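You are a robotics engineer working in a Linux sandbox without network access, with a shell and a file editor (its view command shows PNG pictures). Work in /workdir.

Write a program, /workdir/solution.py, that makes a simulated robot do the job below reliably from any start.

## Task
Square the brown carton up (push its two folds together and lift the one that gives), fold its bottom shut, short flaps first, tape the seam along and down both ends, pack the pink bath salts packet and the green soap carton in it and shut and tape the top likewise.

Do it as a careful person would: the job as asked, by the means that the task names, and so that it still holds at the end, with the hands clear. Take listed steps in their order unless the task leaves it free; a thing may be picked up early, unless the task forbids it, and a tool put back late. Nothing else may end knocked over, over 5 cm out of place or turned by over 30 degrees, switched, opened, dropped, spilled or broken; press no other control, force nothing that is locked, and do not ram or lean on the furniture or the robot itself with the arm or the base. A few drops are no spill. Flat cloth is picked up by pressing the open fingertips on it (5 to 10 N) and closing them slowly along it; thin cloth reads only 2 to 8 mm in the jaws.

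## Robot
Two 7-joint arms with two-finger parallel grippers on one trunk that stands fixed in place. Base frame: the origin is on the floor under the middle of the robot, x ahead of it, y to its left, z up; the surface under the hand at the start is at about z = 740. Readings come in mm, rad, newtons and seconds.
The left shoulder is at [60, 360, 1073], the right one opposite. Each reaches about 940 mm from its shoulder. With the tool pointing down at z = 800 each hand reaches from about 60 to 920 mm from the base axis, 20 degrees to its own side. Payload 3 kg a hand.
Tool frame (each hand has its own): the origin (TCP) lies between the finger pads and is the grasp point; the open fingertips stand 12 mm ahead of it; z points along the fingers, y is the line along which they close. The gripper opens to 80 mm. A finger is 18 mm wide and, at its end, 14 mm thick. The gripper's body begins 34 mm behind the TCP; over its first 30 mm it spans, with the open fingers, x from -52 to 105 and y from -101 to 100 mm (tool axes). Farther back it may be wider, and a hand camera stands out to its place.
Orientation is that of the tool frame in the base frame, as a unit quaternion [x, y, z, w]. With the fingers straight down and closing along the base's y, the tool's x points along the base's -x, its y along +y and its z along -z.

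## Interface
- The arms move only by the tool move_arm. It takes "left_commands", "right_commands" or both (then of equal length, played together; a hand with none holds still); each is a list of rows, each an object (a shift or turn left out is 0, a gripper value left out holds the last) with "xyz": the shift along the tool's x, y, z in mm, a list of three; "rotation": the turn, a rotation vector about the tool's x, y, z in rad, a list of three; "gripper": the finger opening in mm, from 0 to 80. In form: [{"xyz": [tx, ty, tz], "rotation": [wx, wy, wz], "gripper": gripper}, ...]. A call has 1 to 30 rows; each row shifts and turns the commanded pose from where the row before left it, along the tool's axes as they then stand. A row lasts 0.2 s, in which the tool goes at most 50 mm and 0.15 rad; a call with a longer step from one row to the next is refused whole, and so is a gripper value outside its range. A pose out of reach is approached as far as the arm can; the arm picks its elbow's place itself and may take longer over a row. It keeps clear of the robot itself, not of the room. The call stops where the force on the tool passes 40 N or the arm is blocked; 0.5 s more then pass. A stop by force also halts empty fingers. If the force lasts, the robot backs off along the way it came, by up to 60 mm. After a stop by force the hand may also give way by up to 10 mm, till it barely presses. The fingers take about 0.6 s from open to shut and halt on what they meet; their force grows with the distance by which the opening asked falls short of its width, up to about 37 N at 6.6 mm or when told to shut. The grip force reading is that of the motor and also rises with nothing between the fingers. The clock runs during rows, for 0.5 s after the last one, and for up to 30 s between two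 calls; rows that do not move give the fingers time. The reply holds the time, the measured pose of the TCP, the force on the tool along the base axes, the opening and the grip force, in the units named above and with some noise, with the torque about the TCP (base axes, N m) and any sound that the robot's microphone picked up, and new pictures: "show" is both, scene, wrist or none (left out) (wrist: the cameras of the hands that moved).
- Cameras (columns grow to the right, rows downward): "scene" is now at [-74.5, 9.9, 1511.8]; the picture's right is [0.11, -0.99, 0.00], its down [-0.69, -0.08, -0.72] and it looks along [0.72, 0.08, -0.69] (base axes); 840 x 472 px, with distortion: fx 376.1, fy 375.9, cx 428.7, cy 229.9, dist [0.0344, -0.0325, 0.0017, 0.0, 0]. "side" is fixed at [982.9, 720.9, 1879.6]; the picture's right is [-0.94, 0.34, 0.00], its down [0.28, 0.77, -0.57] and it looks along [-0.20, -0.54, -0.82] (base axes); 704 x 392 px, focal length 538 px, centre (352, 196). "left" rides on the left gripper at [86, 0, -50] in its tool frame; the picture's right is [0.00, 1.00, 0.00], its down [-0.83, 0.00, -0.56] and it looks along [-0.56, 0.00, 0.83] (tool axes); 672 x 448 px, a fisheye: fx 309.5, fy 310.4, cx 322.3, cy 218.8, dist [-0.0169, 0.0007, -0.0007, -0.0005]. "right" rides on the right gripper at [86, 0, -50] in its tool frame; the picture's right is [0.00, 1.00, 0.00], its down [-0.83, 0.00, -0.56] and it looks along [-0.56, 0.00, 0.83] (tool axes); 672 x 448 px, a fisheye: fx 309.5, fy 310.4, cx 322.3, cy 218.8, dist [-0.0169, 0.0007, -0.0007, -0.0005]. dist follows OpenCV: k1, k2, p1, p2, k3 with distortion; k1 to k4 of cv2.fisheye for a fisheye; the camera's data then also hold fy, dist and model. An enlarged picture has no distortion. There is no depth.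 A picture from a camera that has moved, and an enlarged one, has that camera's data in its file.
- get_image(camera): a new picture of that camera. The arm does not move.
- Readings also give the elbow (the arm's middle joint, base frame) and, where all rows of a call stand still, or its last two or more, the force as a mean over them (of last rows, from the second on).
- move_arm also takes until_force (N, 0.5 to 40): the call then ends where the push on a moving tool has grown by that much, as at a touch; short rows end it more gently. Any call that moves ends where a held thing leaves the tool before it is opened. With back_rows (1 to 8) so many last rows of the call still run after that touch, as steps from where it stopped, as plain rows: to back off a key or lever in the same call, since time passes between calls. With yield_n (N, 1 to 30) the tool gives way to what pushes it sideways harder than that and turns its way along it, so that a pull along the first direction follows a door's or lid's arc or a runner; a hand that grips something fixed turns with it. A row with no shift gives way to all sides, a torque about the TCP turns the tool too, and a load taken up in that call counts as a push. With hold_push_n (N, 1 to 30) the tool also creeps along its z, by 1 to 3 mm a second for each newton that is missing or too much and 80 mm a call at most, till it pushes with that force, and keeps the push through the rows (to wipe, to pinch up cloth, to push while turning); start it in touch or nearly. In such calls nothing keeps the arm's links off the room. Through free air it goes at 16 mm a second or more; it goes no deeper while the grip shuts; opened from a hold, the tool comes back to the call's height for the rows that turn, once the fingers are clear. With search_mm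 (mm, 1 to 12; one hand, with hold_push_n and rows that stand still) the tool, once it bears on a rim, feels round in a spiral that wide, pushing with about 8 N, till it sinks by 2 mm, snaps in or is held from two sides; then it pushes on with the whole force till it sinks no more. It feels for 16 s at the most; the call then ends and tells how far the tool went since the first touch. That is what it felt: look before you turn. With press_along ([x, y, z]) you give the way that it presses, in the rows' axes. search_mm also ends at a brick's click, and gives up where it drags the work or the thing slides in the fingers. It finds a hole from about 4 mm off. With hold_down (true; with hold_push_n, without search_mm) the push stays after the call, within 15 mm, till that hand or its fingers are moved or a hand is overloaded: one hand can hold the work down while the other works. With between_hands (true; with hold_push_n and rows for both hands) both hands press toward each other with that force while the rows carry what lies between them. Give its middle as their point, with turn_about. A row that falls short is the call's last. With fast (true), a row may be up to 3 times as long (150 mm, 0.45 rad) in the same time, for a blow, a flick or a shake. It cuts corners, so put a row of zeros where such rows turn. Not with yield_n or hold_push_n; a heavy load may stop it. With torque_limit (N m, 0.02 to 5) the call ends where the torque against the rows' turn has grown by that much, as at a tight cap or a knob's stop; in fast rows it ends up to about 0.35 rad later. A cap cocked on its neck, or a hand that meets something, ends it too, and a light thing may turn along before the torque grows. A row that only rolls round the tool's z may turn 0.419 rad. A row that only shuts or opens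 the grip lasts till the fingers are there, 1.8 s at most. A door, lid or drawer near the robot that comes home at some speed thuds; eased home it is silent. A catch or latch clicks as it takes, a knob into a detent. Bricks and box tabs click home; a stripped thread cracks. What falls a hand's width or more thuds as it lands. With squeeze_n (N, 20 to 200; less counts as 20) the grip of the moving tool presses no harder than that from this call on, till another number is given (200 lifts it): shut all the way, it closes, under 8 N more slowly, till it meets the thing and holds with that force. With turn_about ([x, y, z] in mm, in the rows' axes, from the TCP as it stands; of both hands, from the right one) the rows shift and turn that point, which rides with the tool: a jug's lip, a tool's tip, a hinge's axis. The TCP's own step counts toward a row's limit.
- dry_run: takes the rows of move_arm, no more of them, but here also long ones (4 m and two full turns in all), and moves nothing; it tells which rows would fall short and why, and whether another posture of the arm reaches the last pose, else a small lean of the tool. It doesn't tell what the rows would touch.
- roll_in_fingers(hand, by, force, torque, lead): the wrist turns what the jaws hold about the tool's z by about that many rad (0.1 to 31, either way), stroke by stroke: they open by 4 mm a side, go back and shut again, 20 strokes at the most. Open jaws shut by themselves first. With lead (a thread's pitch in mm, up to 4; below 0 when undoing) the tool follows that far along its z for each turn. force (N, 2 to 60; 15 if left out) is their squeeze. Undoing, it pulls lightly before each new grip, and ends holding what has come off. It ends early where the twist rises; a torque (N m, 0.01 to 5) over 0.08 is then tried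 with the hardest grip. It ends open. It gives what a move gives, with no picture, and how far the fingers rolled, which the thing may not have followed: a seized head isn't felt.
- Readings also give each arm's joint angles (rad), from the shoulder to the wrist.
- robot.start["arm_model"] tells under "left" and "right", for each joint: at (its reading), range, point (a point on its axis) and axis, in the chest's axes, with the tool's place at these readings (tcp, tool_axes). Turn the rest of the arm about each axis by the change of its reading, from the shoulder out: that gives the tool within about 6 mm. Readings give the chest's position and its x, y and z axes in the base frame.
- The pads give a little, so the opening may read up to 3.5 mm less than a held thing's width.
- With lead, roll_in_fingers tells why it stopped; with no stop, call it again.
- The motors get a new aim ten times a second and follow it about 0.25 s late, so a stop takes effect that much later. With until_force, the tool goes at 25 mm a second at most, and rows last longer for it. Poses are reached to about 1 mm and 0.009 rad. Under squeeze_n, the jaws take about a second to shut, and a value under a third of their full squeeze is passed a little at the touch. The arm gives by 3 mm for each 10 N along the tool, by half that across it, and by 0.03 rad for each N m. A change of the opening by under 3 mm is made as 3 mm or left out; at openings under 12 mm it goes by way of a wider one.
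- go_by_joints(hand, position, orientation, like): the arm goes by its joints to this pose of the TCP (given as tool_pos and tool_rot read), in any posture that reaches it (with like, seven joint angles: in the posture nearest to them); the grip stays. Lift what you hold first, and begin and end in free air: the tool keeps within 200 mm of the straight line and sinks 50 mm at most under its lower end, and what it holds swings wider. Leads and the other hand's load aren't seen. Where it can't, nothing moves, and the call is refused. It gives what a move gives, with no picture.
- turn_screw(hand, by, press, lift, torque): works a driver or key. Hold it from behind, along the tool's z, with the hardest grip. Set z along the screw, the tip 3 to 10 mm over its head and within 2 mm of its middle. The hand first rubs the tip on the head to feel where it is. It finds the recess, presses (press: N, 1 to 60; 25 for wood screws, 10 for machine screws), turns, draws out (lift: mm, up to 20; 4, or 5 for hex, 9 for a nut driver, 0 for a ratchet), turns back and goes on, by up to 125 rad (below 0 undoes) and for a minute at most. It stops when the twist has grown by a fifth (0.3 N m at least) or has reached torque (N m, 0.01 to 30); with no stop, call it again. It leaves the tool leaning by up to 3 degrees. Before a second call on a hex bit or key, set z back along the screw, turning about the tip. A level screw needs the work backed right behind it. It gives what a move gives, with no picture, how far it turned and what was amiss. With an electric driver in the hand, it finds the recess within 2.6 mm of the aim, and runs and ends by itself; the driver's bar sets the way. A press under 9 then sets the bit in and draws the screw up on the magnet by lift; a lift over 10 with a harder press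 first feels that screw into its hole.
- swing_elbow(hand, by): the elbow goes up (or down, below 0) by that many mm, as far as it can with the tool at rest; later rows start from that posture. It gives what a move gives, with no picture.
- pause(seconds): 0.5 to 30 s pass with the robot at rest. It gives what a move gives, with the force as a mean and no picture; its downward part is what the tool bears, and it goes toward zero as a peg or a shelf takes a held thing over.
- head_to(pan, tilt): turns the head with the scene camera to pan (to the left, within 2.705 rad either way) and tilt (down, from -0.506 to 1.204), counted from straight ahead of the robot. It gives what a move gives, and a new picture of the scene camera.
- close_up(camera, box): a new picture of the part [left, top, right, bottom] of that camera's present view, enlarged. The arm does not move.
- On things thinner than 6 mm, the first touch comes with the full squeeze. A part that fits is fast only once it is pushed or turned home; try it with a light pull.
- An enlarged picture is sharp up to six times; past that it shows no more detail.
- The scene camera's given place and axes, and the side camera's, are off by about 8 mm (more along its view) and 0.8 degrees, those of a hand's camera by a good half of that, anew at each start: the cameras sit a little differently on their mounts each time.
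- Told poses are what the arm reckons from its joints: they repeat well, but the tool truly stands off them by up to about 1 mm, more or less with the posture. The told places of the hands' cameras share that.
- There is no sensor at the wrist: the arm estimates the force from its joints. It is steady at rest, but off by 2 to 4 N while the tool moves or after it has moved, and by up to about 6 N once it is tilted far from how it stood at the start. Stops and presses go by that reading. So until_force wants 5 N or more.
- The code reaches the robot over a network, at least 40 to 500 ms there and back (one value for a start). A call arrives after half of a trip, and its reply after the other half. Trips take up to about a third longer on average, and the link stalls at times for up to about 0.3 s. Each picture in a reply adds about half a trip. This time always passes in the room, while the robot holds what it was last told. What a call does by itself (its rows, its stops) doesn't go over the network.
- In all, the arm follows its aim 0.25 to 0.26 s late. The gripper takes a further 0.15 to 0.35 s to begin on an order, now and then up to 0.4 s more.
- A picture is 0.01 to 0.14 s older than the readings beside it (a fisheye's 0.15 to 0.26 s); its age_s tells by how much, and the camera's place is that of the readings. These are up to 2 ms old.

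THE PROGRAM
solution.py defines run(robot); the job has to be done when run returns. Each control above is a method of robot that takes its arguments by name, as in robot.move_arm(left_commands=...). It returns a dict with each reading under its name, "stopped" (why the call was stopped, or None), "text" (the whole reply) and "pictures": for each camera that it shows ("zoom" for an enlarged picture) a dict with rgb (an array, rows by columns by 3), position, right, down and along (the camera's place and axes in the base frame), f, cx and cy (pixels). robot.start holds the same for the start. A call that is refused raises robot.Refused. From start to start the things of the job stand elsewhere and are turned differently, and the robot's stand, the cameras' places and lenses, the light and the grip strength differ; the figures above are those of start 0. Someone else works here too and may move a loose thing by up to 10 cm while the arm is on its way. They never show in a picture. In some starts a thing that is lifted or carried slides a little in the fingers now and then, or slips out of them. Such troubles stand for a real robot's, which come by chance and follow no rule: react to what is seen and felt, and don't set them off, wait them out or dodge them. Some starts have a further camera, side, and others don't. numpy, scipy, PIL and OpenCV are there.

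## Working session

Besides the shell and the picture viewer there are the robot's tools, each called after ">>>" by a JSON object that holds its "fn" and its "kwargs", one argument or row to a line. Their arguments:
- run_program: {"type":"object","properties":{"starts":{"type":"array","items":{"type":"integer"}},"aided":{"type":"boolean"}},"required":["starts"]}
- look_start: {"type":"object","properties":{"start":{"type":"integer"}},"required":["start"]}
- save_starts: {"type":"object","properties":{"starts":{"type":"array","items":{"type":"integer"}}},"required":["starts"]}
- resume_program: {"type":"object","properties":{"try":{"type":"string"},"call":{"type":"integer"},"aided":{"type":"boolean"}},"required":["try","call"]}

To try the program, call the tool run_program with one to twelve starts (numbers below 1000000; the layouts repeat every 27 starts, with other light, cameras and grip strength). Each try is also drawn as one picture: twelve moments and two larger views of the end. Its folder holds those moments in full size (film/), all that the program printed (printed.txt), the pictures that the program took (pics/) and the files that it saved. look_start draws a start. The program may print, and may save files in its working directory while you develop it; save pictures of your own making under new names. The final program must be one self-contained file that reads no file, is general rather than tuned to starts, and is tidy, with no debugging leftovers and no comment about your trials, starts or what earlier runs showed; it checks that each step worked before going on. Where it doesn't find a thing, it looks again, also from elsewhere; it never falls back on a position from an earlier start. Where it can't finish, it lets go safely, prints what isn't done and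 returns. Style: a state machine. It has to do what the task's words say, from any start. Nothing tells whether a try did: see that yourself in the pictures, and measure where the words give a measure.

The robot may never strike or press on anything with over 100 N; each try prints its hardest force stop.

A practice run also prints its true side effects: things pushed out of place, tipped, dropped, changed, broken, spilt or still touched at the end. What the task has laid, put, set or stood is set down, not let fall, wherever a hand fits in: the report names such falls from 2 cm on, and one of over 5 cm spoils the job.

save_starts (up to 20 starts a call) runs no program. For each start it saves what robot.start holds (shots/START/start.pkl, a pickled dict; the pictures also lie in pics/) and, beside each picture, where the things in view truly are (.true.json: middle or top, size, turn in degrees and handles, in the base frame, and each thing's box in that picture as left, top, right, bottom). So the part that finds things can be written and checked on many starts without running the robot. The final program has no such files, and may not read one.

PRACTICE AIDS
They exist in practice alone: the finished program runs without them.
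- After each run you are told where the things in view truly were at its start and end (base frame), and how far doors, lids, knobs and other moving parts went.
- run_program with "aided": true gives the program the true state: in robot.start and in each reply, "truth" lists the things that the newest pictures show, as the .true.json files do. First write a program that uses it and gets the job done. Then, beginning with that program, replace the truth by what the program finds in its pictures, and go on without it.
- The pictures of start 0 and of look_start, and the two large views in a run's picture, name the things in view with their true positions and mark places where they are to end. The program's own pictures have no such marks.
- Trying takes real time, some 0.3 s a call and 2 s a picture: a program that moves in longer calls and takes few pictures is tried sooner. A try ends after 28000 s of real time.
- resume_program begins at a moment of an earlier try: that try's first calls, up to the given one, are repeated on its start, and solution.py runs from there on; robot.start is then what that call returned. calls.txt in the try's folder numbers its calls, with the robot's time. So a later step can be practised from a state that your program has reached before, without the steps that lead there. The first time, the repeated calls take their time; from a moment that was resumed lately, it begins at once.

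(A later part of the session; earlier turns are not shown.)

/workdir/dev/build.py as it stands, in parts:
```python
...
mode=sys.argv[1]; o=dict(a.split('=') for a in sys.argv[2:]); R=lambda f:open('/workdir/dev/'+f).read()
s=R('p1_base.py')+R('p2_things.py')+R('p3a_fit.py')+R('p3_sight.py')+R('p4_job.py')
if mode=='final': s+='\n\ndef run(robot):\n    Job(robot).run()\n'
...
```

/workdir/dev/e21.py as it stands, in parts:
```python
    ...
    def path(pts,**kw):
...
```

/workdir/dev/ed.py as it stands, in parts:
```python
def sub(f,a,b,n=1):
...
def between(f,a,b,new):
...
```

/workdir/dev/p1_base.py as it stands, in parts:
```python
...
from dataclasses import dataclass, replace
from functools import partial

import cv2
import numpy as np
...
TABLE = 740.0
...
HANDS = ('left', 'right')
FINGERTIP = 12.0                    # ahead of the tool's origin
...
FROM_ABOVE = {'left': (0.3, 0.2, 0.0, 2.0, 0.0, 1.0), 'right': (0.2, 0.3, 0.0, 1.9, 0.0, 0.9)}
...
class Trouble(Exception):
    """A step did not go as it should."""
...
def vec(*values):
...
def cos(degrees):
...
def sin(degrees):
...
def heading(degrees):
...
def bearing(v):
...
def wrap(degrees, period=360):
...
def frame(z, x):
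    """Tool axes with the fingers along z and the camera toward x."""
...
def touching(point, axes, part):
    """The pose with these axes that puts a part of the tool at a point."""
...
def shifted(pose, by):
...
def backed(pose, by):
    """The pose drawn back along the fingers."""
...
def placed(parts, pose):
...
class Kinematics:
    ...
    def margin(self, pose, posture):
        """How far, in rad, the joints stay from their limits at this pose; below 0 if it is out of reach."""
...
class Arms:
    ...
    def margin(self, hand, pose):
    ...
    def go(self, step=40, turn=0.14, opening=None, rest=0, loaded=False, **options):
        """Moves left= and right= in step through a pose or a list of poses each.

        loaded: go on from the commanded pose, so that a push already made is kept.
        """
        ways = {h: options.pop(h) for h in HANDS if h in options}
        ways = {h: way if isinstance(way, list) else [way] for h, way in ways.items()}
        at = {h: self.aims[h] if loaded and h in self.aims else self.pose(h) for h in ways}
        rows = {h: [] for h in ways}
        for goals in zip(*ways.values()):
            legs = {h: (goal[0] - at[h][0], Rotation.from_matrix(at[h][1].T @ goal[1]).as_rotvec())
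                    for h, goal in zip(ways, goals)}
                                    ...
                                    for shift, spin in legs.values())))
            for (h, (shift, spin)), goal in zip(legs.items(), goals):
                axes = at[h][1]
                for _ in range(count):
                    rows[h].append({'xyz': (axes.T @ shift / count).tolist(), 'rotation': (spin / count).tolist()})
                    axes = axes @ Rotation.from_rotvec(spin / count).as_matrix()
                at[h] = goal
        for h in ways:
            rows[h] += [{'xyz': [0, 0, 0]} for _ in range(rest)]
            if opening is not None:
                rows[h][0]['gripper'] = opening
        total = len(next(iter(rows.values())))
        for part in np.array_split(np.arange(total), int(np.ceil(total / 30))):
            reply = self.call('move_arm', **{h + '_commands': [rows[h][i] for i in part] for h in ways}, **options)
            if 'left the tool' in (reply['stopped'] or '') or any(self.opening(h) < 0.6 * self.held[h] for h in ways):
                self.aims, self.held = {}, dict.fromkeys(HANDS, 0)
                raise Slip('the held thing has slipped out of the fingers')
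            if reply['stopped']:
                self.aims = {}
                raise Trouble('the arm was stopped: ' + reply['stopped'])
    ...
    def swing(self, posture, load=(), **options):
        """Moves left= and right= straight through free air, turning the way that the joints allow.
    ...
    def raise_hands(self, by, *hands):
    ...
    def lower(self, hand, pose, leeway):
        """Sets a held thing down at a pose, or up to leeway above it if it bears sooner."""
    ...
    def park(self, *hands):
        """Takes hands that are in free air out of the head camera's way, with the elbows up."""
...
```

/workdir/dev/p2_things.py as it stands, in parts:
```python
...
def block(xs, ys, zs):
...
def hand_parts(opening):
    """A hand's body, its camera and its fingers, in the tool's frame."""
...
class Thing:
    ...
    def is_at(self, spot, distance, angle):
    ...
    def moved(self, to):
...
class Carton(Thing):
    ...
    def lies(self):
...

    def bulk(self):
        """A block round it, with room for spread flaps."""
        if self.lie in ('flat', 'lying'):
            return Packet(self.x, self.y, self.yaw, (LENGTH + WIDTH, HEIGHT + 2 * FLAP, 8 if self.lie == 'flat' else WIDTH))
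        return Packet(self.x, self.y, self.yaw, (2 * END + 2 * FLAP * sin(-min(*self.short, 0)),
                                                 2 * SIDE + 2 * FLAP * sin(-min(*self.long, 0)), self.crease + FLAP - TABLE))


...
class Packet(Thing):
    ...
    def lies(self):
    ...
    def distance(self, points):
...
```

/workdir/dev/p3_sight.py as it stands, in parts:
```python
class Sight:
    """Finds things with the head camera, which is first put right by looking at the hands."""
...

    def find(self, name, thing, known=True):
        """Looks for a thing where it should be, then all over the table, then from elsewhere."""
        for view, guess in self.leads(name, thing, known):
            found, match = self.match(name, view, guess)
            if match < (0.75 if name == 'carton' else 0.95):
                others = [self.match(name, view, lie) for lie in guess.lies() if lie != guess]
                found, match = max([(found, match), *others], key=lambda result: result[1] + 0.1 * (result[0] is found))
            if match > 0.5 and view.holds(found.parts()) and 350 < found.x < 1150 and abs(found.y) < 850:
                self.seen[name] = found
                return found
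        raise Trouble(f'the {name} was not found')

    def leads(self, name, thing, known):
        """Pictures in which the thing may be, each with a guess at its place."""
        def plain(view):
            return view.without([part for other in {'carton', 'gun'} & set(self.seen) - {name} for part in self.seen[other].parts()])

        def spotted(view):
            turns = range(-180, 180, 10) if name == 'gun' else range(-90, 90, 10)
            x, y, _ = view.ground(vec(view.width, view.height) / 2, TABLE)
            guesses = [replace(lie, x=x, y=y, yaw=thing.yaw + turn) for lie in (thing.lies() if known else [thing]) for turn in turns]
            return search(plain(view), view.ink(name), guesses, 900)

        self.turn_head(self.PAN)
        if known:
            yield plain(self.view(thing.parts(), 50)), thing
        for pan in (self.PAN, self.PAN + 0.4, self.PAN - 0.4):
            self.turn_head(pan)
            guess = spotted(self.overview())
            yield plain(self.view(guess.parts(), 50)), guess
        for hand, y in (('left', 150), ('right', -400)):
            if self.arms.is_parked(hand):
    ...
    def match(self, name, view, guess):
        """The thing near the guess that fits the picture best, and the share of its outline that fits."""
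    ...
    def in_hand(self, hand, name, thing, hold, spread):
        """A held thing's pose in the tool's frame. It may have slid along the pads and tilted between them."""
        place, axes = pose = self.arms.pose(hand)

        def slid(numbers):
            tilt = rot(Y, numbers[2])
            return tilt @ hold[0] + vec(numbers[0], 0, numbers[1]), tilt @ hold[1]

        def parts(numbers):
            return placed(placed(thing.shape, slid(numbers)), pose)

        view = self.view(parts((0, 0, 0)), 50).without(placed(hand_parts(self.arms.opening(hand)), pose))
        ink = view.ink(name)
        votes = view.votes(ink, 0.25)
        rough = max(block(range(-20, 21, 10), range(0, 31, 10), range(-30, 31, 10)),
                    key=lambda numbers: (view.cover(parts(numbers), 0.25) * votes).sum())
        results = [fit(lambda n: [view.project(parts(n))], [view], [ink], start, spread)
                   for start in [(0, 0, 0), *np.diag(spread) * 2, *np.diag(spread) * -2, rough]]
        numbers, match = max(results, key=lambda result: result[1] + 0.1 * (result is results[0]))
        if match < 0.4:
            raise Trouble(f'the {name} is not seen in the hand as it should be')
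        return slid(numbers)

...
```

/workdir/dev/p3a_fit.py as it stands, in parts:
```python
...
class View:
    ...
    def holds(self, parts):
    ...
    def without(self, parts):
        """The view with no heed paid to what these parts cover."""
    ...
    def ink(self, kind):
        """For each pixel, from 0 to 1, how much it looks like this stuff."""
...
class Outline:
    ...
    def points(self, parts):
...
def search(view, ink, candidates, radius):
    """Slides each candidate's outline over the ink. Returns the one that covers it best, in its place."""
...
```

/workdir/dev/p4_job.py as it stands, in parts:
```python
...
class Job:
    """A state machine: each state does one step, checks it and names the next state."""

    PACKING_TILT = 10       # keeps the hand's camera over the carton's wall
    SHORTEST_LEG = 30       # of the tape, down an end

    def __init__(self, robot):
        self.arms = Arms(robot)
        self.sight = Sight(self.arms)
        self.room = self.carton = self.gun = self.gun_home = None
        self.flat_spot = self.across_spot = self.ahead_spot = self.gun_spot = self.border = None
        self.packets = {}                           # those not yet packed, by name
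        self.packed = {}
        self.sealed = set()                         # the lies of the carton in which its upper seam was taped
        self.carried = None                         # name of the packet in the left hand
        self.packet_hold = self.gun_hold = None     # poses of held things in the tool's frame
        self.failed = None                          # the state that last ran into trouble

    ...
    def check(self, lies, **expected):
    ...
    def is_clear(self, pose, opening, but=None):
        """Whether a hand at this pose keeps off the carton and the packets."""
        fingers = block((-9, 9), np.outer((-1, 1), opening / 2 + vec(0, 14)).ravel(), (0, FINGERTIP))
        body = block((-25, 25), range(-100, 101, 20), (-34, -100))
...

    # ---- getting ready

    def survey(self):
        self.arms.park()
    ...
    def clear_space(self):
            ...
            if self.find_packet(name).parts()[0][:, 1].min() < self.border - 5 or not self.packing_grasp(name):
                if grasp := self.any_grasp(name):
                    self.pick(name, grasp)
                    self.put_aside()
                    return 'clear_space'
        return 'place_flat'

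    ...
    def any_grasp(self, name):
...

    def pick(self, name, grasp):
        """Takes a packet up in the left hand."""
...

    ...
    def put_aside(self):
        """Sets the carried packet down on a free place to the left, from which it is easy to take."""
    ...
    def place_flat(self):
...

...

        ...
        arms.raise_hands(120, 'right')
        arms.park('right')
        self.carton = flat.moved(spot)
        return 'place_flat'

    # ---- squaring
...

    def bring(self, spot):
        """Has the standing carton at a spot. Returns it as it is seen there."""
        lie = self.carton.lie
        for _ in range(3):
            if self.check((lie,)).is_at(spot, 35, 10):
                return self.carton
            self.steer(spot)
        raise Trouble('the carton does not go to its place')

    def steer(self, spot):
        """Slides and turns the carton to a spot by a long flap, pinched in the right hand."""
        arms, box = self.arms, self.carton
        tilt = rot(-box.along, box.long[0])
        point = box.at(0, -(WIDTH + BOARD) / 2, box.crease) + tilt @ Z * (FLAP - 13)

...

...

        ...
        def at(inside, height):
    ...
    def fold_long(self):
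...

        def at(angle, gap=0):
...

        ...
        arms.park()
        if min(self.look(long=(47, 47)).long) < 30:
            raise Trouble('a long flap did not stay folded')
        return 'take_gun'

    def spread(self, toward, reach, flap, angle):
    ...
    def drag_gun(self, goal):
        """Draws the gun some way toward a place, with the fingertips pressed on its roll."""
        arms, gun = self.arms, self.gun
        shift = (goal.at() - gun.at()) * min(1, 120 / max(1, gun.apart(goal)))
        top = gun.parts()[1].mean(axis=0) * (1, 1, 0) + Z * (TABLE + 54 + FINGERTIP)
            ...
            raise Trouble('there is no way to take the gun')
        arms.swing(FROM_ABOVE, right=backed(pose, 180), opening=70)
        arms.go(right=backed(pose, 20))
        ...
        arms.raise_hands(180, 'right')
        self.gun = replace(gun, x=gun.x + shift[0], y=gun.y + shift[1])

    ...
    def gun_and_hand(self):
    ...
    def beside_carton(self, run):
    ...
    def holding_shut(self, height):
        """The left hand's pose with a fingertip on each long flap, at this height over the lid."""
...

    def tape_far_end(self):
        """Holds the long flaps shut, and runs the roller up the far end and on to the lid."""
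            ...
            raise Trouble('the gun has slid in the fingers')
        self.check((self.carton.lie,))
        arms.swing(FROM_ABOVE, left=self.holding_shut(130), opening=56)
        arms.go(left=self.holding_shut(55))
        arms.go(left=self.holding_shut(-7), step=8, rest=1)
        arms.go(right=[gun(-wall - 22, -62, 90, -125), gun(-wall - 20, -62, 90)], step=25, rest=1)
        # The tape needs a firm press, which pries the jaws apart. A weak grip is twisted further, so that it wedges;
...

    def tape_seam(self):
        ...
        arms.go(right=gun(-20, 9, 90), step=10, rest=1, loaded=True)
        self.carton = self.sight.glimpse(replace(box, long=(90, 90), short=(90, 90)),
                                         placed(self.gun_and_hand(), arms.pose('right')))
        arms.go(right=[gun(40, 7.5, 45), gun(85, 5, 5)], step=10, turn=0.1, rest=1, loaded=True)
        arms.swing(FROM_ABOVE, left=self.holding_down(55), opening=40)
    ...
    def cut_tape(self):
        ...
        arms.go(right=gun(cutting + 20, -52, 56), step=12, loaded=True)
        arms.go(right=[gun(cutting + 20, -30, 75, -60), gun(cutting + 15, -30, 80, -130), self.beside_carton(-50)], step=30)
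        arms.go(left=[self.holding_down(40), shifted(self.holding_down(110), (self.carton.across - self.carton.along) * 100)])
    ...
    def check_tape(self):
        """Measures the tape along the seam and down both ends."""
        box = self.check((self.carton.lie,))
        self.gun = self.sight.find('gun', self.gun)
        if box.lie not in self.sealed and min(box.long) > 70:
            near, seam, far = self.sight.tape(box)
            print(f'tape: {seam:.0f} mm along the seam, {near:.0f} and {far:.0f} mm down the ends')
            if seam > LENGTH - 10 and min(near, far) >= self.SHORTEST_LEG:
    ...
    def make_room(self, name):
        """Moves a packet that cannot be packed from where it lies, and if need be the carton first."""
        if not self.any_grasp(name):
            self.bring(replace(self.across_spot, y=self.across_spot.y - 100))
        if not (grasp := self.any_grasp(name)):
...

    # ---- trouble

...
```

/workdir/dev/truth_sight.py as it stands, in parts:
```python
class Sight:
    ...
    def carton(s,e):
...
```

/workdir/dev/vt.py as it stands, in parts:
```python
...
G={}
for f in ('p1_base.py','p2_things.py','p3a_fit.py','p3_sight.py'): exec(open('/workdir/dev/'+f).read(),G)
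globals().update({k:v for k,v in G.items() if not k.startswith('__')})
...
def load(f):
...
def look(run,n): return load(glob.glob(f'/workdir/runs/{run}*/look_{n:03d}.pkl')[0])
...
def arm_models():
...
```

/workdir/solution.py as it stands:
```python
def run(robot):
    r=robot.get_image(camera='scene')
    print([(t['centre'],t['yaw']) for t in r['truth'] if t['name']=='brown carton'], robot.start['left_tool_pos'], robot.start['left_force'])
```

```bash
cd /workdir/runs; for d in 077_start68 071_start62; do grep -B7 -A8 "does not meet" $d/log.txt | cut -c1-170 | head -20; echo; done; grep -c "" 077_start67/log.txt; grep -E "TROUBLE|find green|in_hand green" 077_start67/log.txt | head -24 | cut -c1-150
```

```text
   #114 find carton 682,-100 y-19.9 down c87 L-2,1 S85,85 q0.91  | d 5.2,-1.4,0.1 c90 L-99,-99 S-99,-99
   #123 find carton 684,-97 y-19.2 down c87 L45,45 S85,85 q0.94  | d 3.6,-1.7,0.8 c90 L-99,-99 S-99,-99
take_gun #123 t246
   #125 find gun 763,-559 y17.9 q0.90  
tape_far_end #130 t260
   #133 in_hand gun [-0.  -0.  -0.1] -0.9 q0.49
   #135 find carton 684,-96 y-19.2 down c87 L45,45 S85,84 q0.94  | d 0.6,-0.5,0.8 c88 L44,44 S92,92
TROUBLE the roller does not meet the lid #145 ['tape_far_end:1403']
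recover #145 t295
return_gun #149 t305
   #157 find carton 660,-88 y-16.9 down c87 L54,53 S85,85 q0.95  | d 3.5,-1.0,1.1 c90 L-99,-99 S-99,-99
check_tape #157 t323
   #159 find carton 660,-88 y-17.0 down c87 L54,53 S85,85 q0.96  | d 3.7,-1.1,1.0 c90 L-99,-99 S-99,-99
   #161 find gun 817,-540 y18.0 q0.93  
take_gun #161 t323
   #163 find gun 817,-540 y18.0 q0.93  

   #276 find carton 679,-127 y-19.9 up c90 L-24,-24 S85,85 q0.83  | d -4.6,1.3,0.1 c90 L-99,-99 S-99,-99
   #285 find carton 680,-127 y-19.5 up c92 L43,42 S85,85 q0.84  | d -5.0,1.4,0.5 c90 L-99,-99 S-99,-99
take_gun #285 t567
   #287 find gun 768,-626 y25.8 q0.85  
tape_far_end #292 t578
   #294 in_hand gun [ 3.8  0.  -0. ] -0.2 q0.68
   #296 find carton 680,-127 y-19.5 up c92 L42,42 S85,85 q0.84  | d -1.8,0.4,0.5 c88 L43,43 S92,91
TROUBLE the roller does not meet the lid #306 ['tape_far_end:1398']
recover #306 t609
return_gun #310 t620
   #318 find carton 664,-121 y-24.2 up c92 L52,53 S85,85 q0.88  | d -4.9,1.6,0.8 c90 L-99,-99 S-99,-99
check_tape #318 t637
   #320 find carton 664,-121 y-24.2 up c92 L52,53 S85,85 q0.83  | d -4.9,1.6,0.8 c90 L-99,-99 S-99,-99
   #322 find gun 807,-605 y25.1 q0.90  
take_gun #322 t637
   #324 find gun 807,-605 y25.1 q0.89  

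266
   #23 find green 864,54 y90.3 90,54,32 q1.00 views2 | d 1.6,-1.0,0.3
   #41 find green 864,54 y90.2 90,54,32 q1.00  | d 1.6,-1.1,0.2
TROUBLE the fingers did not close on the green packet #45 ['clear_space:988', 'pick:1024']
   #54 find green 941,90 y95.9 90,54,32 q1.00  | d 1.6,-1.4,-0.1
TROUBLE the held thing has slipped out of the fingers #137 ['tape_far_end:1381', 'swing:272', 'go:241']
TROUBLE the held thing has slipped out of the fingers #252 ['pack:1539', 'swing:272', 'go:241']
TROUBLE the held thing has slipped out of the fingers #271 ['pack:1538', 'raise_hands:275', 'go:241']
   #301 find green 941,90 y96.0 90,54,32 q1.00  | d 1.5,-1.3,0.0
TROUBLE there is no way to take the green packet #312 ['pack:1528', 'make_room:1587']
   #328 find green 941,90 y96.0 90,54,32 q1.00  | d 1.5,-1.3,0.0
TROUBLE there is no way to take the green packet #339 ['pack:1528', 'make_room:1587']
   #355 find green 941,90 y96.0 90,54,32 q1.00  | d 1.5,-1.3,0.0
TROUBLE there is no way to take the green packet #366 ['pack:1528', 'make_room:1587']
   #382 find green 941,90 y96.0 90,54,32 q1.00  | d 1.5,-1.3,0.0
TROUBLE there is no way to take the green packet #393 ['pack:1528', 'make_room:1587']
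   #409 find green 941,90 y96.0 90,54,32 q1.00  | d 1.5,-1.3,0.0
TROUBLE there is no way to take the green packet #420 ['pack:1528', 'make_room:1587']
   #436 find green 941,90 y96.0 90,54,32 q1.00  | d 1.5,-1.3,0.0
TROUBLE there is no way to take the green packet #447 ['pack:1528', 'make_room:1587']
   #463 find green 941,90 y96.1 90,54,32 q1.00  | d 1.5,-1.3,0.1
TROUBLE there is no way to take the green packet #475 ['pack:1528', 'make_room:1587']
   #491 find green 941,90 y96.0 90,54,32 q1.00  | d 1.5,-1.3,-0.0
TROUBLE there is no way to take the green packet #502 ['pack:1528', 'make_room:1587']
   #518 find green 941,90 y96.0 90,54,32 q1.00  | d 1.5,-1.3,-0.0
```

```bash
cd /workdir/dev; cat > /tmp/v4.py <<'E'
import sys,re; sys.path.insert(0,'/workdir/dev')
from vt import *
M=arm_models(); m=M['left']; print(m.points, m.tcp, m.low, m.high)
sh=m.points[1]
for mode in('cam up','cam down','side'):
  for tilt in(0,15,30,45,60,75):
    o=heading(-17); best=0
    for r in range(780,1100,5):
        z=o*sin(tilt)-Z*cos(tilt); x={'cam up':o*cos(tilt)+Z*sin(tilt),'cam down':-(o*cos(tilt)+Z*sin(tilt)),'side':np.cross(Z,o)}[mode]
        if max(m.margin((vec(sh[0],sh[1],765)+o*r,frame(z,x*s)),FROM_ABOVE['left']) for s in((1,-1) if mode=='side' else (1,)))>0.15: best=r
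    print(mode,tilt,best,end=' | ')
  print()
import glob
for s in range(27):
    T={}
    for j in glob.glob(f'/workdir/shots/{s}/**/*.true.json',recursive=True):
        x=json.load(open(j))
        for t in (x if isinstance(x,list) else x.get('things',[])): T[t['name']]=t
    print(s,[(int(np.hypot(T[n]['centre'][0]-60,T[n]['centre'][1]-y0)),int(wrap(T[n]['yaw']-bearing(vec(*T[n]['centre'])-vec(60,y0,0)),180))) if n in T else None for n,y0 in(('pink bath salts packet',360),('green soap carton',360),('red tape gun',-360))],end='; ')
E
python3 /tmp/v4.py
```

```text
[[  60.1  360.1 1073.1]
 [  60.1  360.1 1073.1]
 [  11.   365.3 1385.2]
 [  90.9  349.3 1398.1]
 [ 452.9  280.1 1262.1]
 [ 452.9  280.1 1262.1]
 [ 539.3  263.9 1155. ]] [ 539.2  263.9 1055. ] [-2.86 -1.73 -2.86  0.1  -2.86 -0.58 -3.65] [2.86 1.73 2.86 3.04 2.86 3.12 2.08]
cam up 0 800 | cam up 15 845 | cam up 30 875 | cam up 45 890 | cam up 60 875 | cam up 75 0 | 
cam down 0 800 | cam down 15 845 | cam down 30 875 | cam down 45 890 | cam down 60 875 | cam down 75 0 | 
side 0 800 | side 15 845 | side 30 875 | side 45 890 | side 60 875 | side 75 0 | 
0 [(791, 68), (818, 65), None]; 1 [(645, 83), (518, -71), (634, 51)]; 2 [(884, -36), (596, 49), (720, 28)]; 3 [(719, -32), (626, 63), (678, 11)]; 4 [(575, 82), (726, -80), (737, 15)]; 5 [(791, -60), (669, -16), None]; 6 [(702, -26), (511, -89), None]; 7 [(779, 55), (620, 5), (672, 52)]; 8 [(850, -60), (658, -26), (756, 46)]; 9 [(776, 62), (688, 45), None]; 10 [(703, 21), (630, 39), (748, 8)]; 11 [(723, -73), (732, 46), (687, 10)]; 12 [(627, -60), (549, 28), (735, 29)]; 13 [(721, 76), (858, -69), None]; 14 [(746, -10), (572, 32), None]; 15 [(567, 9), (541, -69), None]; 16 [(770, -36), (565, 60), (711, 7)]; 17 [(700, -52), (547, -22), None]; 18 [(672, -29), (592, -49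), (591, 31)]; 19 [(764, 87), (640, 75), None]; 20 [(665, 67), (541, 6), (600, 26)]; 21 [(815, 9), (665, 38), (732, 25)]; 22 [(804, 72), (706, -50), None]; 23 [(531, 0), (585, -28), (663, 5)]; 24 [(631, -5), (735, 13), (707, 42)]; 25 [(843, 45), (652, 11), (723, 2)]; 26 [(783, -54), (652, -41), (685, 25)]; 
```

```bash
cd /workdir/runs; cat 06[7-9]_*/log.txt 07[0-7]_*/log.txt | grep "find carton" | awk '{for(i=1;i<=NF;i++) if($i ~ /^q[01]/){q=substr($i,2,4); k=$6" "sprintf("%.2f",int(q*20)/20); c[k]++}} END{for(k in c) print k,c[k]}' | sort | tr '\n' ';'; cat ../dev/p3a_fit.py
```

```text
down 0.55 2;down 0.60 14;down 0.65 28;down 0.70 5;down 0.80 5;down 0.85 29;down 0.90 107;down 0.95 161;down 1.00 26;flat 0.90 2;flat 0.95 115;flat 1.00 8;lying 0.85 1;lying 0.95 5;lying 1.00 32;up 0.75 5;up 0.80 69;up 0.85 86;up 0.90 144;up 0.95 79;up 1.00 279;

# ---------------------------------------------------------------- pictures

PLAN_CORNER, PLAN_CELLS = vec(300, -900), (900, 900)


def ramp(values, low, high):
    return np.clip((values - low) / (high - low), 0, 1)


def table_white(colours):
    order = np.argsort(colours[:, 2])
    return np.median(colours[order[len(order) * 6 // 10:len(order) * 9 // 10]], axis=0)


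class View:
    """An enlarged picture, its colours taken against the table's white."""

    def __init__(self, picture, white, error=np.zeros(6)):
        self.picture, self.error = picture, error
        self.axes = Rotation.from_matrix([picture[k] for k in ('right', 'down', 'along')]).as_matrix()
        self.height, self.width = picture['rgb'].shape[:2]
        self.clutter = np.zeros((self.height, self.width), np.float32)     # where the backdrop misleads
        self.colour = cv2.GaussianBlur(picture['rgb'].astype(np.float32), (0, 0), 0.7) / np.float32(white)

    def camera(self, error=None):
        """The camera's place and axes, put right by a shift and a turn in its own frame."""
        error = self.error if error is None else error
        turn = Rotation.from_rotvec(error[3:], degrees=True).as_matrix()
        return self.picture['position'] + error[:3] @ self.axes, turn.T @ self.axes

    def project(self, parts, error=None):
        place, axes = self.camera(error)
        centre = vec(self.picture['cx'], self.picture['cy']) - 0.5
        rays = [(np.asarray(part) - place) @ axes.T for part in parts]
        return [ray[..., :2] / ray[..., 2:] * self.picture['f'] + centre for ray in rays]

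    def holds(self, parts):
        pixels = np.vstack(self.project(parts))
        return bool(np.all((pixels > 0) & (pixels < (self.width, self.height))))

    def ground(self, pixel, z):
        place, axes = self.camera()
        ray = vec(*(pixel + 0.5 - vec(self.picture['cx'], self.picture['cy'])), self.picture['f']) @ axes
        return place + ray * (z - place[2]) / ray[2]

    def plan_to_picture(self):
        """The homography from a plan of the table, in cells of 2 mm counted from PLAN_CORNER."""
        cells = np.float32([(300, 150), (600, 150), (300, 350), (600, 350)])
        pixels = self.project([np.c_[PLAN_CORNER + 2 * cells[:, ::-1], [TABLE] * 4]])[0]
        return cv2.getPerspectiveTransform(cells, np.float32(pixels))

    def without(self, parts):
        """The view with no heed paid to what these parts cover."""
        view = copy(self)
        view.clutter = np.maximum(self.clutter, cv2.dilate(self.cover(parts), np.ones((9, 9))))
        return view

    def brightening(self, lines):
        """The mean point at which these lines, run side by side, step from dark to bright."""
        blue = np.log(sample(self.colour[..., 2], self.project([np.array(lines)])[0]) + 0.03)
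        steps = np.tanh((blue[:, 6:] - blue[:, :-6]) / 0.4).mean(axis=0)
        return np.mean(lines, axis=0)[3 + np.argmax(steps)]

    def votes(self, ink, scale):
        """For and against each pixel's being covered by the thing, at a smaller scale."""
        return cv2.resize(np.minimum(ink * 2 - 1, 1 - self.clutter), None, fx=scale, fy=scale, interpolation=cv2.INTER_AREA)

    def ink(self, kind):
        """For each pixel, from 0 to 1, how much it looks like this stuff."""
        r, g, b = np.log(np.moveaxis(self.colour, 2, 0) + 0.03)
        dark = ramp(self.colour.max(axis=2), 0.55, 0.3)
        if kind == 'black':
            return dark * ramp(r - b, 0.35, 0.2)
        if kind == 'gun':
            return np.maximum(ramp(r - b, 0.12, 0.45), dark)
        if kind == 'carton':
            return np.maximum(ramp(r - b, 0.1, 0.42) * ramp(g - b, 0.0, 0.08) * ramp(r - g, -0.05, 0.03), dark)
        ink = {'pink': ramp(r - g, 0.06, 0.22) * ramp(g - b, 0.12, 0.04),
               'green': ramp(g - r, 0.04, 0.18) * ramp(g - b, 0.0, 0.08)}[kind]
        return cv2.morphologyEx(ink, cv2.MORPH_CLOSE, np.ones((7, 7)))      # over the white print

    def cover(self, parts, scale=1.0):
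        return draw([p * scale for p in self.project(parts)], (round(self.height * scale), round(self.width * scale)))


def draw(parts, shape):
    mask = np.zeros(shape, np.uint8)
    for pixels in parts:
        cv2.fillConvexPoly(mask, cv2.convexHull(np.round(pixels * 8).astype(np.int32)), 1, shift=3)
    return mask


def sample(image, pixels):
    pixels = pixels.astype(np.float32)
    return cv2.remap(image.astype(np.float32), pixels[..., 0], pixels[..., 1], cv2.INTER_LINEAR,
                     borderMode=cv2.BORDER_REPLICATE)


class Outline:
    """Points on the outline of convex parts in a picture, and the edges of the ink near them."""

    def __init__(self, parts, ink, clutter, reach):
        corners, ends, first = np.vstack(parts), [], 0
        for pixels in parts:
            hull = first + cv2.convexHull(pixels.astype(np.float32), returnPoints=False)[:, 0]
            for a, b in zip(hull, np.roll(hull, -1)):
                count = int(np.linalg.norm(corners[b] - corners[a]) / 4 + 0.5)
                ends += [(a, b, (i + 0.5) / count) for i in range(count)]
            first += len(pixels)
        a, b, share = np.array(ends).T
        self.a, self.b, self.share = a.astype(int), b.astype(int), share[:, None]
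        points, side = self.points(parts), corners[self.b] - corners[self.a]
        self.normals = side[:, ::-1] * (1, -1) / np.linalg.norm(side, axis=1)[:, None]
        beyond = points[:, None] + self.normals[:, None] * [[2.5], [5]]
        outside = sample(draw(parts, ink.shape) + clutter, beyond).max(axis=1) < 0.3
        self.seen = outside & np.all((points > 3) & (points < np.array(ink.shape[::-1]) - 4), axis=1)

        offsets = np.arange(-reach - 3, reach + 3.1, 0.5)
        profiles = sample(ink, points[:, None] + self.normals[:, None] * offsets[:, None])
        kernel = np.float32([[1, 2, 3, 4, 4, 3, 0, -3, -4, -4, -3, -2, -1]]) / 17
        steps = cv2.filter2D(profiles, -1, kernel, borderType=cv2.BORDER_REPLICATE)
        best = 6 + np.argmax((steps * (1 - 0.4 * (offsets / reach) ** 2))[:, 6:-6], axis=1)
        before, peak, after = (steps[np.arange(len(best)), best + i] for i in (-1, 0, 1))
        self.found = offsets[best] + 0.5 * np.clip((after - before) / np.maximum(2 * (2 * peak - before - after), 1e-3), -1, 1)
        self.weights = ramp(peak, 0.15, 0.5) * self.seen
        self.edges = (points * self.normals).sum(axis=1) + self.found

    def points(self, parts):
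        corners = np.vstack(parts)
        return corners[self.a] * (1 - self.share) + corners[self.b] * self.share

    def misses(self, parts):
        return (self.points(parts) * self.normals).sum(axis=1) - self.edges


def fit(drawn, views, inks, guess, spread, reaches=(16, 12, 8, 5, 3, 3)):
    """Fits numbers so that the parts drawn from them, in each picture, match the ink's edges.

    Returns the numbers, and the share of the outlines that then lies on an edge.
    """
    guess, spread = vec(*guess), vec(*spread)
    numbers = guess.copy()
    for reach in reaches:
        outlines = [Outline(parts, ink, view.clutter, reach) for parts, view, ink in zip(drawn(numbers), views, inks)]

        def misses(trial):
            return np.concatenate([o.misses(parts) for o, parts in zip(outlines, drawn(trial))])

        miss, weights = misses(numbers), np.concatenate([o.weights for o in outlines])
        slopes = np.column_stack([(misses(numbers + step) - miss) / 0.01 for step in np.diag(spread) * 0.01])
        change, prior = np.zeros(len(guess)), (numbers - guess) / spread
        for scale in (reach, reach / 2, reach / 3, reach / 3):
            pull = slopes.T * weights / (1 + ((miss + slopes @ change) / scale) ** 2) ** 2 / 10
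            change = -np.linalg.solve(pull @ slopes + np.eye(len(guess)), pull @ miss + prior)
        numbers += change * spread
    hits = (abs(miss + slopes @ change) < 2.5) & (weights > 0.3)
    return numbers, hits.sum() / max(1, sum(o.seen.sum() for o in outlines))


def search(view, ink, candidates, radius):
    """Slides each candidate's outline over the ink. Returns the one that covers it best, in its place."""
    scale = min(1.0, 220 / view.width)
    votes = view.votes(ink, scale)
    rows, columns = np.indices(votes.shape)
    best = []
    for thing in candidates:
        parts = thing.parts()
        middle = thing.at(z=np.vstack(parts)[:, 2].mean())
        anchor = view.project([middle])[0] * scale
        shown, hidden = ([p * scale - anchor for p in view.project(some)] for some in (parts, thing.covers()))
        half = int(np.abs(np.vstack(shown)).max()) + 2
        mask = np.greater(*(draw([p + half for p in some], (2 * half + 1, 2 * half + 1)) for some in (shown, hidden)))
        scores = cv2.filter2D(votes, -1, mask.astype(np.float32), borderType=cv2.BORDER_CONSTANT)
        within = radius * scale * view.picture['f'] / np.linalg.norm(middle - view.camera()[0])
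        scores[np.hypot(columns - anchor[0], rows - anchor[1]) > within] = -np.inf
        row, column = np.unravel_index(np.argmax(scores), scores.shape)
        x, y, _ = view.ground(vec(column, row) / scale, middle[2])
        best.append((scores[row, column], replace(thing, x=x, y=y)))
    return max(best, key=lambda b: b[0])[1]
```

```bash
cd /workdir/dev; cat > /tmp/v5.py <<'E'
import sys,re,time; sys.path.insert(0,'/workdir/dev')
from vt import *
S=Sight.__new__(Sight)
for n in (170,185,207):
    d=look('077_start72',n); g=d['args'][1]; print(n,'true',round(d['true'].x),round(d['true'].y),d['true'].yaw,len(d['views']))
    for i,v in enumerate(d['views']):
        if v.picture['f']<600: continue
        t=time.time(); R=[]
        for lie in g.lies():
            for turn in(0,-45,45,90):
                f,q=S.match('carton',v,replace(lie,yaw=lie.yaw+turn)); R.append((round(q,2),f.lie,round(f.x),round(f.y),round(f.yaw),v.holds(f.parts()),turn))
        print(' ',i,round(v.picture['f']),R[8],sorted(R)[::-1][:3],round(time.time()-t,1))
E
python3 /tmp/v5.py | sed 's/np.float64//g'
```

```text
170 true 709 -103 -139.0 5
  0 1218 ((0.65), 'down', 741, -112, -55, False, 0) [((0.95), 'down', 711, -102, 40, False, 90), ((0.95), 'down', 711, -102, 40, False, 45), ((0.66), 'up', 709, -102, 41, True, 45)] 3.3
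  2 1226 ((0.62), 'down', 741, -112, -55, True, 0) [((0.95), 'down', 711, -102, 40, False, 90), ((0.95), 'down', 711, -102, 40, False, 45), ((0.66), 'up', 709, -102, 41, True, 45)] 3.3
  4 1274 ((0.5), 'down', 739, -113, -56, True, 0) [((0.93), 'down', 710, -102, 40, False, 90), ((0.93), 'down', 710, -102, 40, False, 45), ((0.63), 'up', 708, -101, 41, False, 90)] 3.5
185 true 709 -103 -139.0 1
  0 1159 ((0.67), 'down', 741, -112, -55, True, 0) [((0.96), 'down', 711, -102, 40, True, 90), ((0.96), 'down', 711, -102, -140, True, -45), ((0.67), 'down', 741, -112, -55, True, 0)] 3.1
207 true 700 -96 -140.0 1
  0 1151 ((0.65), 'down', 736, -105, -57, True, 0) [((0.93), 'down', 704, -96, 40, True, 90), ((0.91), 'down', 704, -96, -140, True, -45), ((0.69), 'down', 736, -106, -56, True, 45)] 3.2
```

```bash
cd /workdir/dev; cp -r /workdir/dev /workdir/dev_bak_077; cat ed.py; cat > /tmp/e.py <<'E'
import sys; sys.path.insert(0,'/workdir/dev')
from ed import *
f='p3_sight.py'
between(f,"    def find(self, name, thing, known=True):","        def spotted(view):",'''    def find(self, name, thing, known=True):
        """Looks for a thing where it should be, then all over the table, then from elsewhere."""
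        for view, guess in self.leads(name, thing, known):
            found, match = self.best_match(name, view, guess)
            if match > 0.5 and not view.holds(found.parts()):
                view = self.view(found.parts(), 50)
                found, match = self.best_match(name, view, found)
            if (match > (0.7 if name == 'carton' else 0.5) and view.holds(found.parts())
                    and 350 < found.x < 1150 and abs(found.y) < 850):
                self.seen[name] = found
                return found
        raise Trouble(f'the {name} was not found')

    def plain(self, name, view):
        """The view without the larger things that could be taken for this one."""
        return view.without([part for other in {'carton', 'gun'} & set(self.seen) - {name} for part in self.seen[other].parts()])

    def best_match(self, name, view, guess):
        """Matches the guess; if that fits poorly, also the other ways that the thing can lie."""
        view = self.plain(name, view)
        found, match = self.match(name, view, guess)
        if match >= (0.8 if name == 'carton' else 0.95):
            return found, match
        turns = (0, -45, 45, 90) if name == 'carton' else (0,)
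        others = [replace(lie, yaw=lie.yaw + turn) for lie in guess.lies() for turn in turns]
        return max([(found, match), *(self.match(name, view, other) for other in others if other != guess)],
                   key=lambda result: result[1] + 0.1 * (result[0] is found))

    def leads(self, name, thing, known):
        """Pictures in which the thing may be, each with a guess at its place."""
''')
E
python3 /tmp/e.py; grep -n "def leads" -A28 p3_sight.py
```

```text
def sub(f,a,b,n=1):
    f='/workdir/dev/'+f; s=open(f).read(); assert s.count(a)==n,(f,a,s.count(a)); open(f,'w').write(s.replace(a,b))
def between(f,a,b,new):
    f='/workdir/dev/'+f; s=open(f).read(); i=s.index(a); j=s.index(b,i); open(f,'w').write(s[:i]+new+s[j:])
137:    def leads(self, name, thing, known):
138-        """Pictures in which the thing may be, each with a guess at its place."""
139-        def spotted(view):
140-            turns = range(-180, 180, 10) if name == 'gun' else range(-90, 90, 10)
141-            x, y, _ = view.ground(vec(view.width, view.height) / 2, TABLE)
142-            guesses = [replace(lie, x=x, y=y, yaw=thing.yaw + turn) for lie in (thing.lies() if known else [thing]) for turn in turns]
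143-            return search(plain(view), view.ink(name), guesses, 900)
144-
145-        self.turn_head(self.PAN)
146-        if known:
147-            yield plain(self.view(thing.parts(), 50)), thing
148-        for pan in (self.PAN, self.PAN + 0.4, self.PAN - 0.4):
149-            self.turn_head(pan)
150-            guess = spotted(self.overview())
151-            yield plain(self.view(guess.parts(), 50)), guess
152-        for hand, y in (('left', 150), ('right', -400)):
153-            if self.arms.is_parked(hand):
154-                view = self.hand_view(hand, (vec(600, y, 1120), frame(-Z, -X)), (110, 40, 540, 360))
155-                yield plain(view), spotted(view)
156-
157-    @staticmethod
158-    def refine(view, ink, thing, **spreads):
159-        """Fits a thing's place, and further fields given with their uncertainty. Returns it and the match."""
160-        spreads = {'x': 10, 'y': 10, 'yaw': 6, **spreads}
161-        sizes = [np.size(getattr(thing, name)) for name in spreads]
162-
163-        def built(numbers):
164-            values = np.split(numbers, np.cumsum(sizes)[:-1])
165-            return replace(thing, **{name: tuple(v) if len(v) > 1 else v[0] for name, v in zip(spreads, values)})
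```

```bash
cd /workdir/dev; cat > /tmp/e.py <<'E'
import sys; sys.path.insert(0,'/workdir/dev')
from ed import *
f='p3_sight.py'
sub(f,"search(plain(view), view.ink(name)","search(self.plain(name, view), view.ink(name)")
sub(f,"yield plain(self.view(thing.parts(), 50)), thing","yield self.view(thing.parts(), 50), thing")
sub(f,"yield plain(self.view(guess.parts(), 50)), guess","yield self.view(guess.parts(), 50), guess")
sub(f,"yield plain(view), spotted(view)","yield view, spotted(view)")
sub(f,"block(range(-20, 21, 10), range(0, 31, 10)","block(range(-60, 21, 10), range(0, 31, 10)")
f='p2_things.py'
sub(f,'''    def bulk(self):''','''    def facing(self, yaw):
        """The same standing carton, told from the end that is nearer to this heading."""
        if abs(wrap(self.yaw - yaw)) < 110:
            return self
        return replace(self, yaw=wrap(self.yaw + 180), long=self.long[::-1], short=self.short[::-1])

    def bulk(self):''')
f='p1_base.py'
sub(f,'''        loaded: go on from''','''        opening: of the fingers, or a pair: from the first row to the last.
        loaded: go on from''')
sub(f,'''            rows[h] += [{'xyz': [0, 0, 0]} for _ in range(rest)]
            if opening is not None:
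                rows[h][0]['gripper'] = opening
''','''            if isinstance(opening, tuple):
                for row, width in zip(rows[h], np.linspace(*opening, len(rows[h]))):
                    row['gripper'] = float(width)
            elif opening is not None:
                rows[h][0]['gripper'] = opening
            rows[h] += [{'xyz': [0, 0, 0]} for _ in range(rest)]
''')
f='p4_job.py'
between(f,"        self.check((self.carton.lie,))\n        arms.swing(FROM_ABOVE, left=self.holding_shut(130)","        arms.go(right=[gun(-wall - 22",'''        box = self.check((self.carton.lie,))
        if not box.is_at(self.ahead_spot, 40, 12) or min(box.long) < self.FOLDED:
            raise Trouble('the carton is not ready for taping')
        self.hold_shut()
''')
sub(f,'''    def tape_far_end(self):''','''    def hold_shut(self):
        """Presses the long flaps down. The fingers close as the flaps do, so as not to drag the carton."""
        arms = self.arms
        arms.swing(FROM_ABOVE, left=self.holding_shut(130), opening=80)
        arms.go(left=self.holding_shut(66))
        arms.go(left=self.holding_shut(44), step=8)
        arms.go(left=self.holding_shut(4), step=8, opening=(76, 52))
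        arms.go(left=self.holding_shut(-7), step=6, rest=1)
        self.glimpse()

    def glimpse(self):
        """Looks, past the hands, where the carton now stands with its flaps shut."""
        left, right = map(self.arms.pose, HANDS)
        hidden = placed(hand_parts(self.arms.opening('left')), left) + placed(self.gun_and_hand(), right)
        self.carton = self.sight.glimpse(replace(self.carton, long=(90, 90), short=(90, 90)), hidden)

    def tape_far_end(self):''')
sub(f,'''        self.carton = self.sight.glimpse(replace(box, long=(90, 90), short=(90, 90)),
                                         placed(self.gun_and_hand(), arms.pose('right')))
''','''        self.glimpse()
''')
sub(f,"[gun(cutting + 20, -30, 75, -60), gun(cutting + 15, -30, 80, -130), self.beside_carton(-50)]","[gun(cutting + 20, -5, 75, -20), gun(cutting + 15, 0, 80, -130), self.beside_carton(-50)]")
sub(f,'''    SHORTEST_LEG = 30 ''','''    FOLDED = 35             # a long flap has to stay bent this far for one hand to shut it
    SHORTEST_LEG = 30 ''')
sub(f,"if min(self.look(long=(47, 47)).long) < 30:","if min(self.look(long=(47, 47)).long) < self.FOLDED:")
sub(f,'''            return 'take_gun'
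        return 'turn_over' if''','''            return 'take_gun' if box.is_at(self.ahead_spot, 25, 7) and min(box.long) >= self.FOLDED else 'fold_long'
        return 'turn_over' if''')
between(f,"    def bring(self, spot):","    def steer(self, spot):",'''    def bring(self, spot):
        """Has the standing carton at a spot. Returns it as it is seen there."""
        for _ in range(4):
            box = self.carton = self.check((self.carton.lie,)).facing(spot.yaw)
            if box.is_at(spot, 25, 7):
                return box
            if box.long[0] < 65:
                self.steer(spot)
            else:
                self.drag('right', *((place.at(z=box.lid + FINGERTIP), frame(-Z, -place.along)) for place in (box, spot)), 80)
            self.carton = box.moved(spot)
        raise Trouble('the carton does not go to its place')

''')
sub(f,'''        arms.park('right')
        self.carton = box.moved(spot)

    def fold_short''','''        arms.park('right')

    def fold_short''')
sub(f,'''    # ---- getting ready
''','''    def drag(self, hand, pose, goal, opening):
        """Presses the fingertips on top of a thing at a pose, and draws it over the table to another."""
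        arms = self.arms
        pressing = {'hold_push_n': 10, 'press_along': (-Z @ pose[1]).tolist()}
        arms.swing(FROM_ABOVE, **{hand: shifted(backed(pose, 60), Z * 110)}, opening=opening)
        arms.go(**{hand: shifted(pose, Z * 20)})
        arms.lower(hand, shifted(pose, -Z * 3), 15)
        arms.go(**{hand: arms.pose(hand)}, rest=3, **pressing)
        arms.go(**{hand: shifted(goal, arms.pose(hand)[0] - pose[0])}, step=10, turn=0.05, rest=1, **pressing)
        arms.raise_hands(120, hand)
        arms.park(hand)

    # ---- getting ready
''')
between(f,"        arms.swing(FROM_ABOVE, right=backed(pose, 180), opening=70)","        self.gun = replace(gun, x=gun.x + shift[0]","        self.drag('right', pose, shifted(pose, shift), 70)\n")
sub(f,'''        arms, gun = self.arms, self.gun
        shift = (goal''','''        gun = self.gun
        shift = (goal''')
sub(f,'''                if grasp := self.any_grasp(name):
                    self.pick(name, grasp)
                    self.put_aside()
                    return 'clear_space'
''','''                if self.fetch(name):
                    return 'clear_space'
''')
sub(f,'''    def pick(self, name, grasp):''','''    def fetch(self, name):
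        """Sets a packet aside, or draws it nearer if it cannot be taken. Tells whether there was a way."""
        if grasp := self.any_grasp(name):
            self.pick(name, grasp)
            self.put_aside()
            return True
        packet, shoulder, opening = self.packets[name], self.arms.model['left'].points[0], 20
        outward = heading(bearing(packet.at() - shoulder))
        length, width, height = packet.size
        points = [packet.at(u * (length / 2 - 9), v * (width / 2 - 9), TABLE + height) for u in (0, -0.5, 0.5, -1, 1) for v in (0, -1, 1)]
        for point, side in product(sorted(points, key=lambda point: np.linalg.norm(point - packet.at())), (1, -1)):
            axes = frame(outward * sin(35) - Z * cos(35), np.cross(Z, outward) * side)
            pose = touching(point, axes, vec(0, np.sign(axes[:, 1] @ outward) * opening / 2, FINGERTIP - 1))
            near_finger = placed(hand_parts(opening)[2:], pose)
            if (self.is_clear(pose, opening, name) and self.arms.margin('left', pose) > 0.08
                    and max(packet.distance(finger) for finger in near_finger) > 0):
                self.drag('left', pose, shifted(pose, -outward * 70), opening)
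                return True
        return False

    def pick(self, name, grasp):''')
between(f,"        if not self.any_grasp(name):\n            self.bring(replace","    # ---- trouble",'''        if not self.fetch(name):
            self.bring(replace(self.across_spot, y=self.across_spot.y - 100))
            if not self.fetch(name):
                raise Trouble(f'there is no way to take the {name} packet')

''')
sub('p1_base.py',"from functools import partial\n","from functools import partial\nfrom itertools import product\n")
E
python3 /tmp/e.py; ./build.py dev; grep -n "state_0[45]" <(ls ../runs/077_start67) | head; sed -n 12,24p ../runs/077_start67/log.txt | cut -c1-120
```

```text
180:state_045.pkl
181:state_050.pkl
182:state_054.pkl
   #39 find pink 737,189 y0.2 105,52,42 q0.99  | d 1.2,-0.5,0.2
   #41 find green 864,54 y90.2 90,54,32 q1.00  | d 1.6,-1.1,0.2
TROUBLE the fingers did not close on the green packet #45 ['clear_space:988', 'pick:1024']
recover #45 t60
   #50 find carton 672,-222 y-116.8 flat c90 L0,0 S0,0 q0.99  | d 0.1,-1.4,0.2
clear_space #50 t69
   #52 find pink 737,190 y0.1 105,52,42 q0.98  | d 1.2,-0.5,0.1
   #54 find green 941,90 y95.9 90,54,32 q1.00  | d 1.6,-1.4,-0.1
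place_flat #54 t69
   #56 find carton 672,-222 y-116.8 flat c90 L0,0 S0,0 q0.99  | d 0.1,-1.3,0.2
place_flat #62 t86
   #64 find carton 673,-202 y-92.2 flat c90 L0,0 S0,0 q0.98  | d -0.1,-0.7,-0.2
square #64 t86
```

```bash
cd /workdir/dev; cat > /tmp/e.py <<'E'
import sys; sys.path.insert(0,'/workdir/dev')
from ed import *
f='p4_job.py'
between(f,"        packet, shoulder, opening = self.packets[name]","    def pick(self, name, grasp):",'''        return self.draw_nearer(name)

    def draw_nearer(self, name):
        """Draws a packet toward the arm with the farther fingertip of a leaning hand, if that reaches its top."""
        packet, opening = self.packets[name], 28
        outward = heading(bearing(packet.at() - self.arms.model['left'].points[0]))
        points = [packet.at(u, v, TABLE + packet.size[2])
                  for u, v in product(*(np.linspace(7 - side / 2, side / 2 - 7, 9) for side in packet.size[:2]))]
        for point, side in product(sorted(points, key=lambda point: np.linalg.norm(point - packet.at())), (1, -1)):
            axes = frame(outward * sin(32) - Z * cos(32), np.cross(Z, outward) * side)
            farther = np.sign(axes[:, 1] @ outward) * opening / 2
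            pose = touching(point, axes, vec(0, farther, FINGERTIP - 1))
            nearer_tip = placed([block((-9, 0, 9), (-farther,), (FINGERTIP,))], pose)[0]
            if packet.distance(nearer_tip) > 3 and self.is_clear(pose, opening, name) and self.arms.margin('left', pose) > 0.08:
                self.drag('left', pose, shifted(pose, -outward * 70), opening)
                return True
        return False

''')
E
python3 /tmp/e.py; ./build.py dev r=077_start67:50 stop=place_flat v=clear_space
```

```text
(no output)
```

>>> {"fn": "resume_program", "kwargs": {
  "try": "077_start67",
  "call": 50,
  "aided": true
}}

```text
start 67: the program ran to its end; ended at 134 s after 54 calls; force stops 0; side effects: none; picture: runs/081_start67/film.png
truly, at the start (base frame, mm): brown carton middle [706.0, -154.0, 742.0], turned -117.0 degrees; pink bath salts packet middle [747.0, 141.0, 761.0], turned -121.0 degrees; brown carton inside top [666.0, -134.0, 818.0], turned -117.0 degrees; green soap carton middle [862.0, 55.0, 756.0], turned 90.0 degrees; brown carton right wall middle [625.0, -315.0, 744.0], turned to 2.0 degrees (shut 90.0, open 0.0); brown carton right bottom flap middle [549.0, -277.0, 744.0], turned to -0.0 degrees (shut 90.0, open 0.0); brown carton back wall middle [638.0, -288.0, 751.0], turned to 178.0 degrees (shut 90.0, open 0.0); brown carton back bottom flap middle [559.0, -248.0, 751.0], turned to 0.0 degrees (shut 90.0, open 0.0); brown carton right top flap middle [701.0, -353.0, 744.0], turned to -0.0 degrees (shut 90.0, open 0.0); brown carton back top flap middle [718.0, -328.0, 751.0], turned to 0.0 degrees (shut 90.0, open 0.0); brown carton front bottom flap middle [626.0, -115.0, 742.0], turned to 0.0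 degrees (shut 90.0, open 0.0); brown carton left wall middle [719.0, -128.0, 748.0], turned to 2.0 degrees (shut 90.0, open 0.0); brown carton left bottom flap middle [643.0, -89.0, 748.0], turned to 0.0 degrees (shut 90.0, open 0.0); brown carton front top flap middle [785.0, -194.0, 742.0], turned to 0.0 degrees (shut 90.0, open 0.0); brown carton left top flap middle [795.0, -166.0, 748.0], turned to 0.0 degrees (shut 90.0, open 0.0)
truly, at the end (base frame, mm): brown carton middle [706.0, -154.0, 742.0], turned -117.0 degrees; pink bath salts packet middle [728.0, 215.0, 761.0], turned 166.0 degrees; brown carton inside top [666.0, -134.0, 818.0], turned -117.0 degrees; green soap carton middle [591.0, 194.0, 756.0], turned -177.0 degrees
truly, parts that move: brown carton right wall turns from 90 (shut) to 0 (open) degrees: 2 at the start, 2 to 2 on the way, 2 at the end; brown carton right bottom flap turns from 90 (shut) to 0 (open) degrees: -0 at the start, -0 to -0 on the way, -0 at the end; brown carton back wall turns from 90 (shut) to 0 (open) degrees: 178 at the start, 178 to 178 on the way, 178 at the end; brown carton back bottom flap turns from 90 (shut) to 0 (open) degrees: 0 at the start, 0 to 0 on the way, 0 at the end; brown carton right top flap turns from 90 (shut) to 0 (open) degrees: -0 at the start, -0 to -0 on the way, -0 at the end; brown carton back top flap turns from 90 (shut) to 0 (open) degrees: 0 at the start, 0 to 0 on the way, 0 at the end; brown carton front bottom flap turns from 90 (shut) to 0 (open) degrees: 0 at the start, 0 to 0 on the way, 0 at the end; brown carton left wall turns from 90 (shut) to 0 (open) degrees: 2 at the start, 2 to 2 on the way, 2 at the end
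The carton is packed, and taped at the bottom and the top.
```

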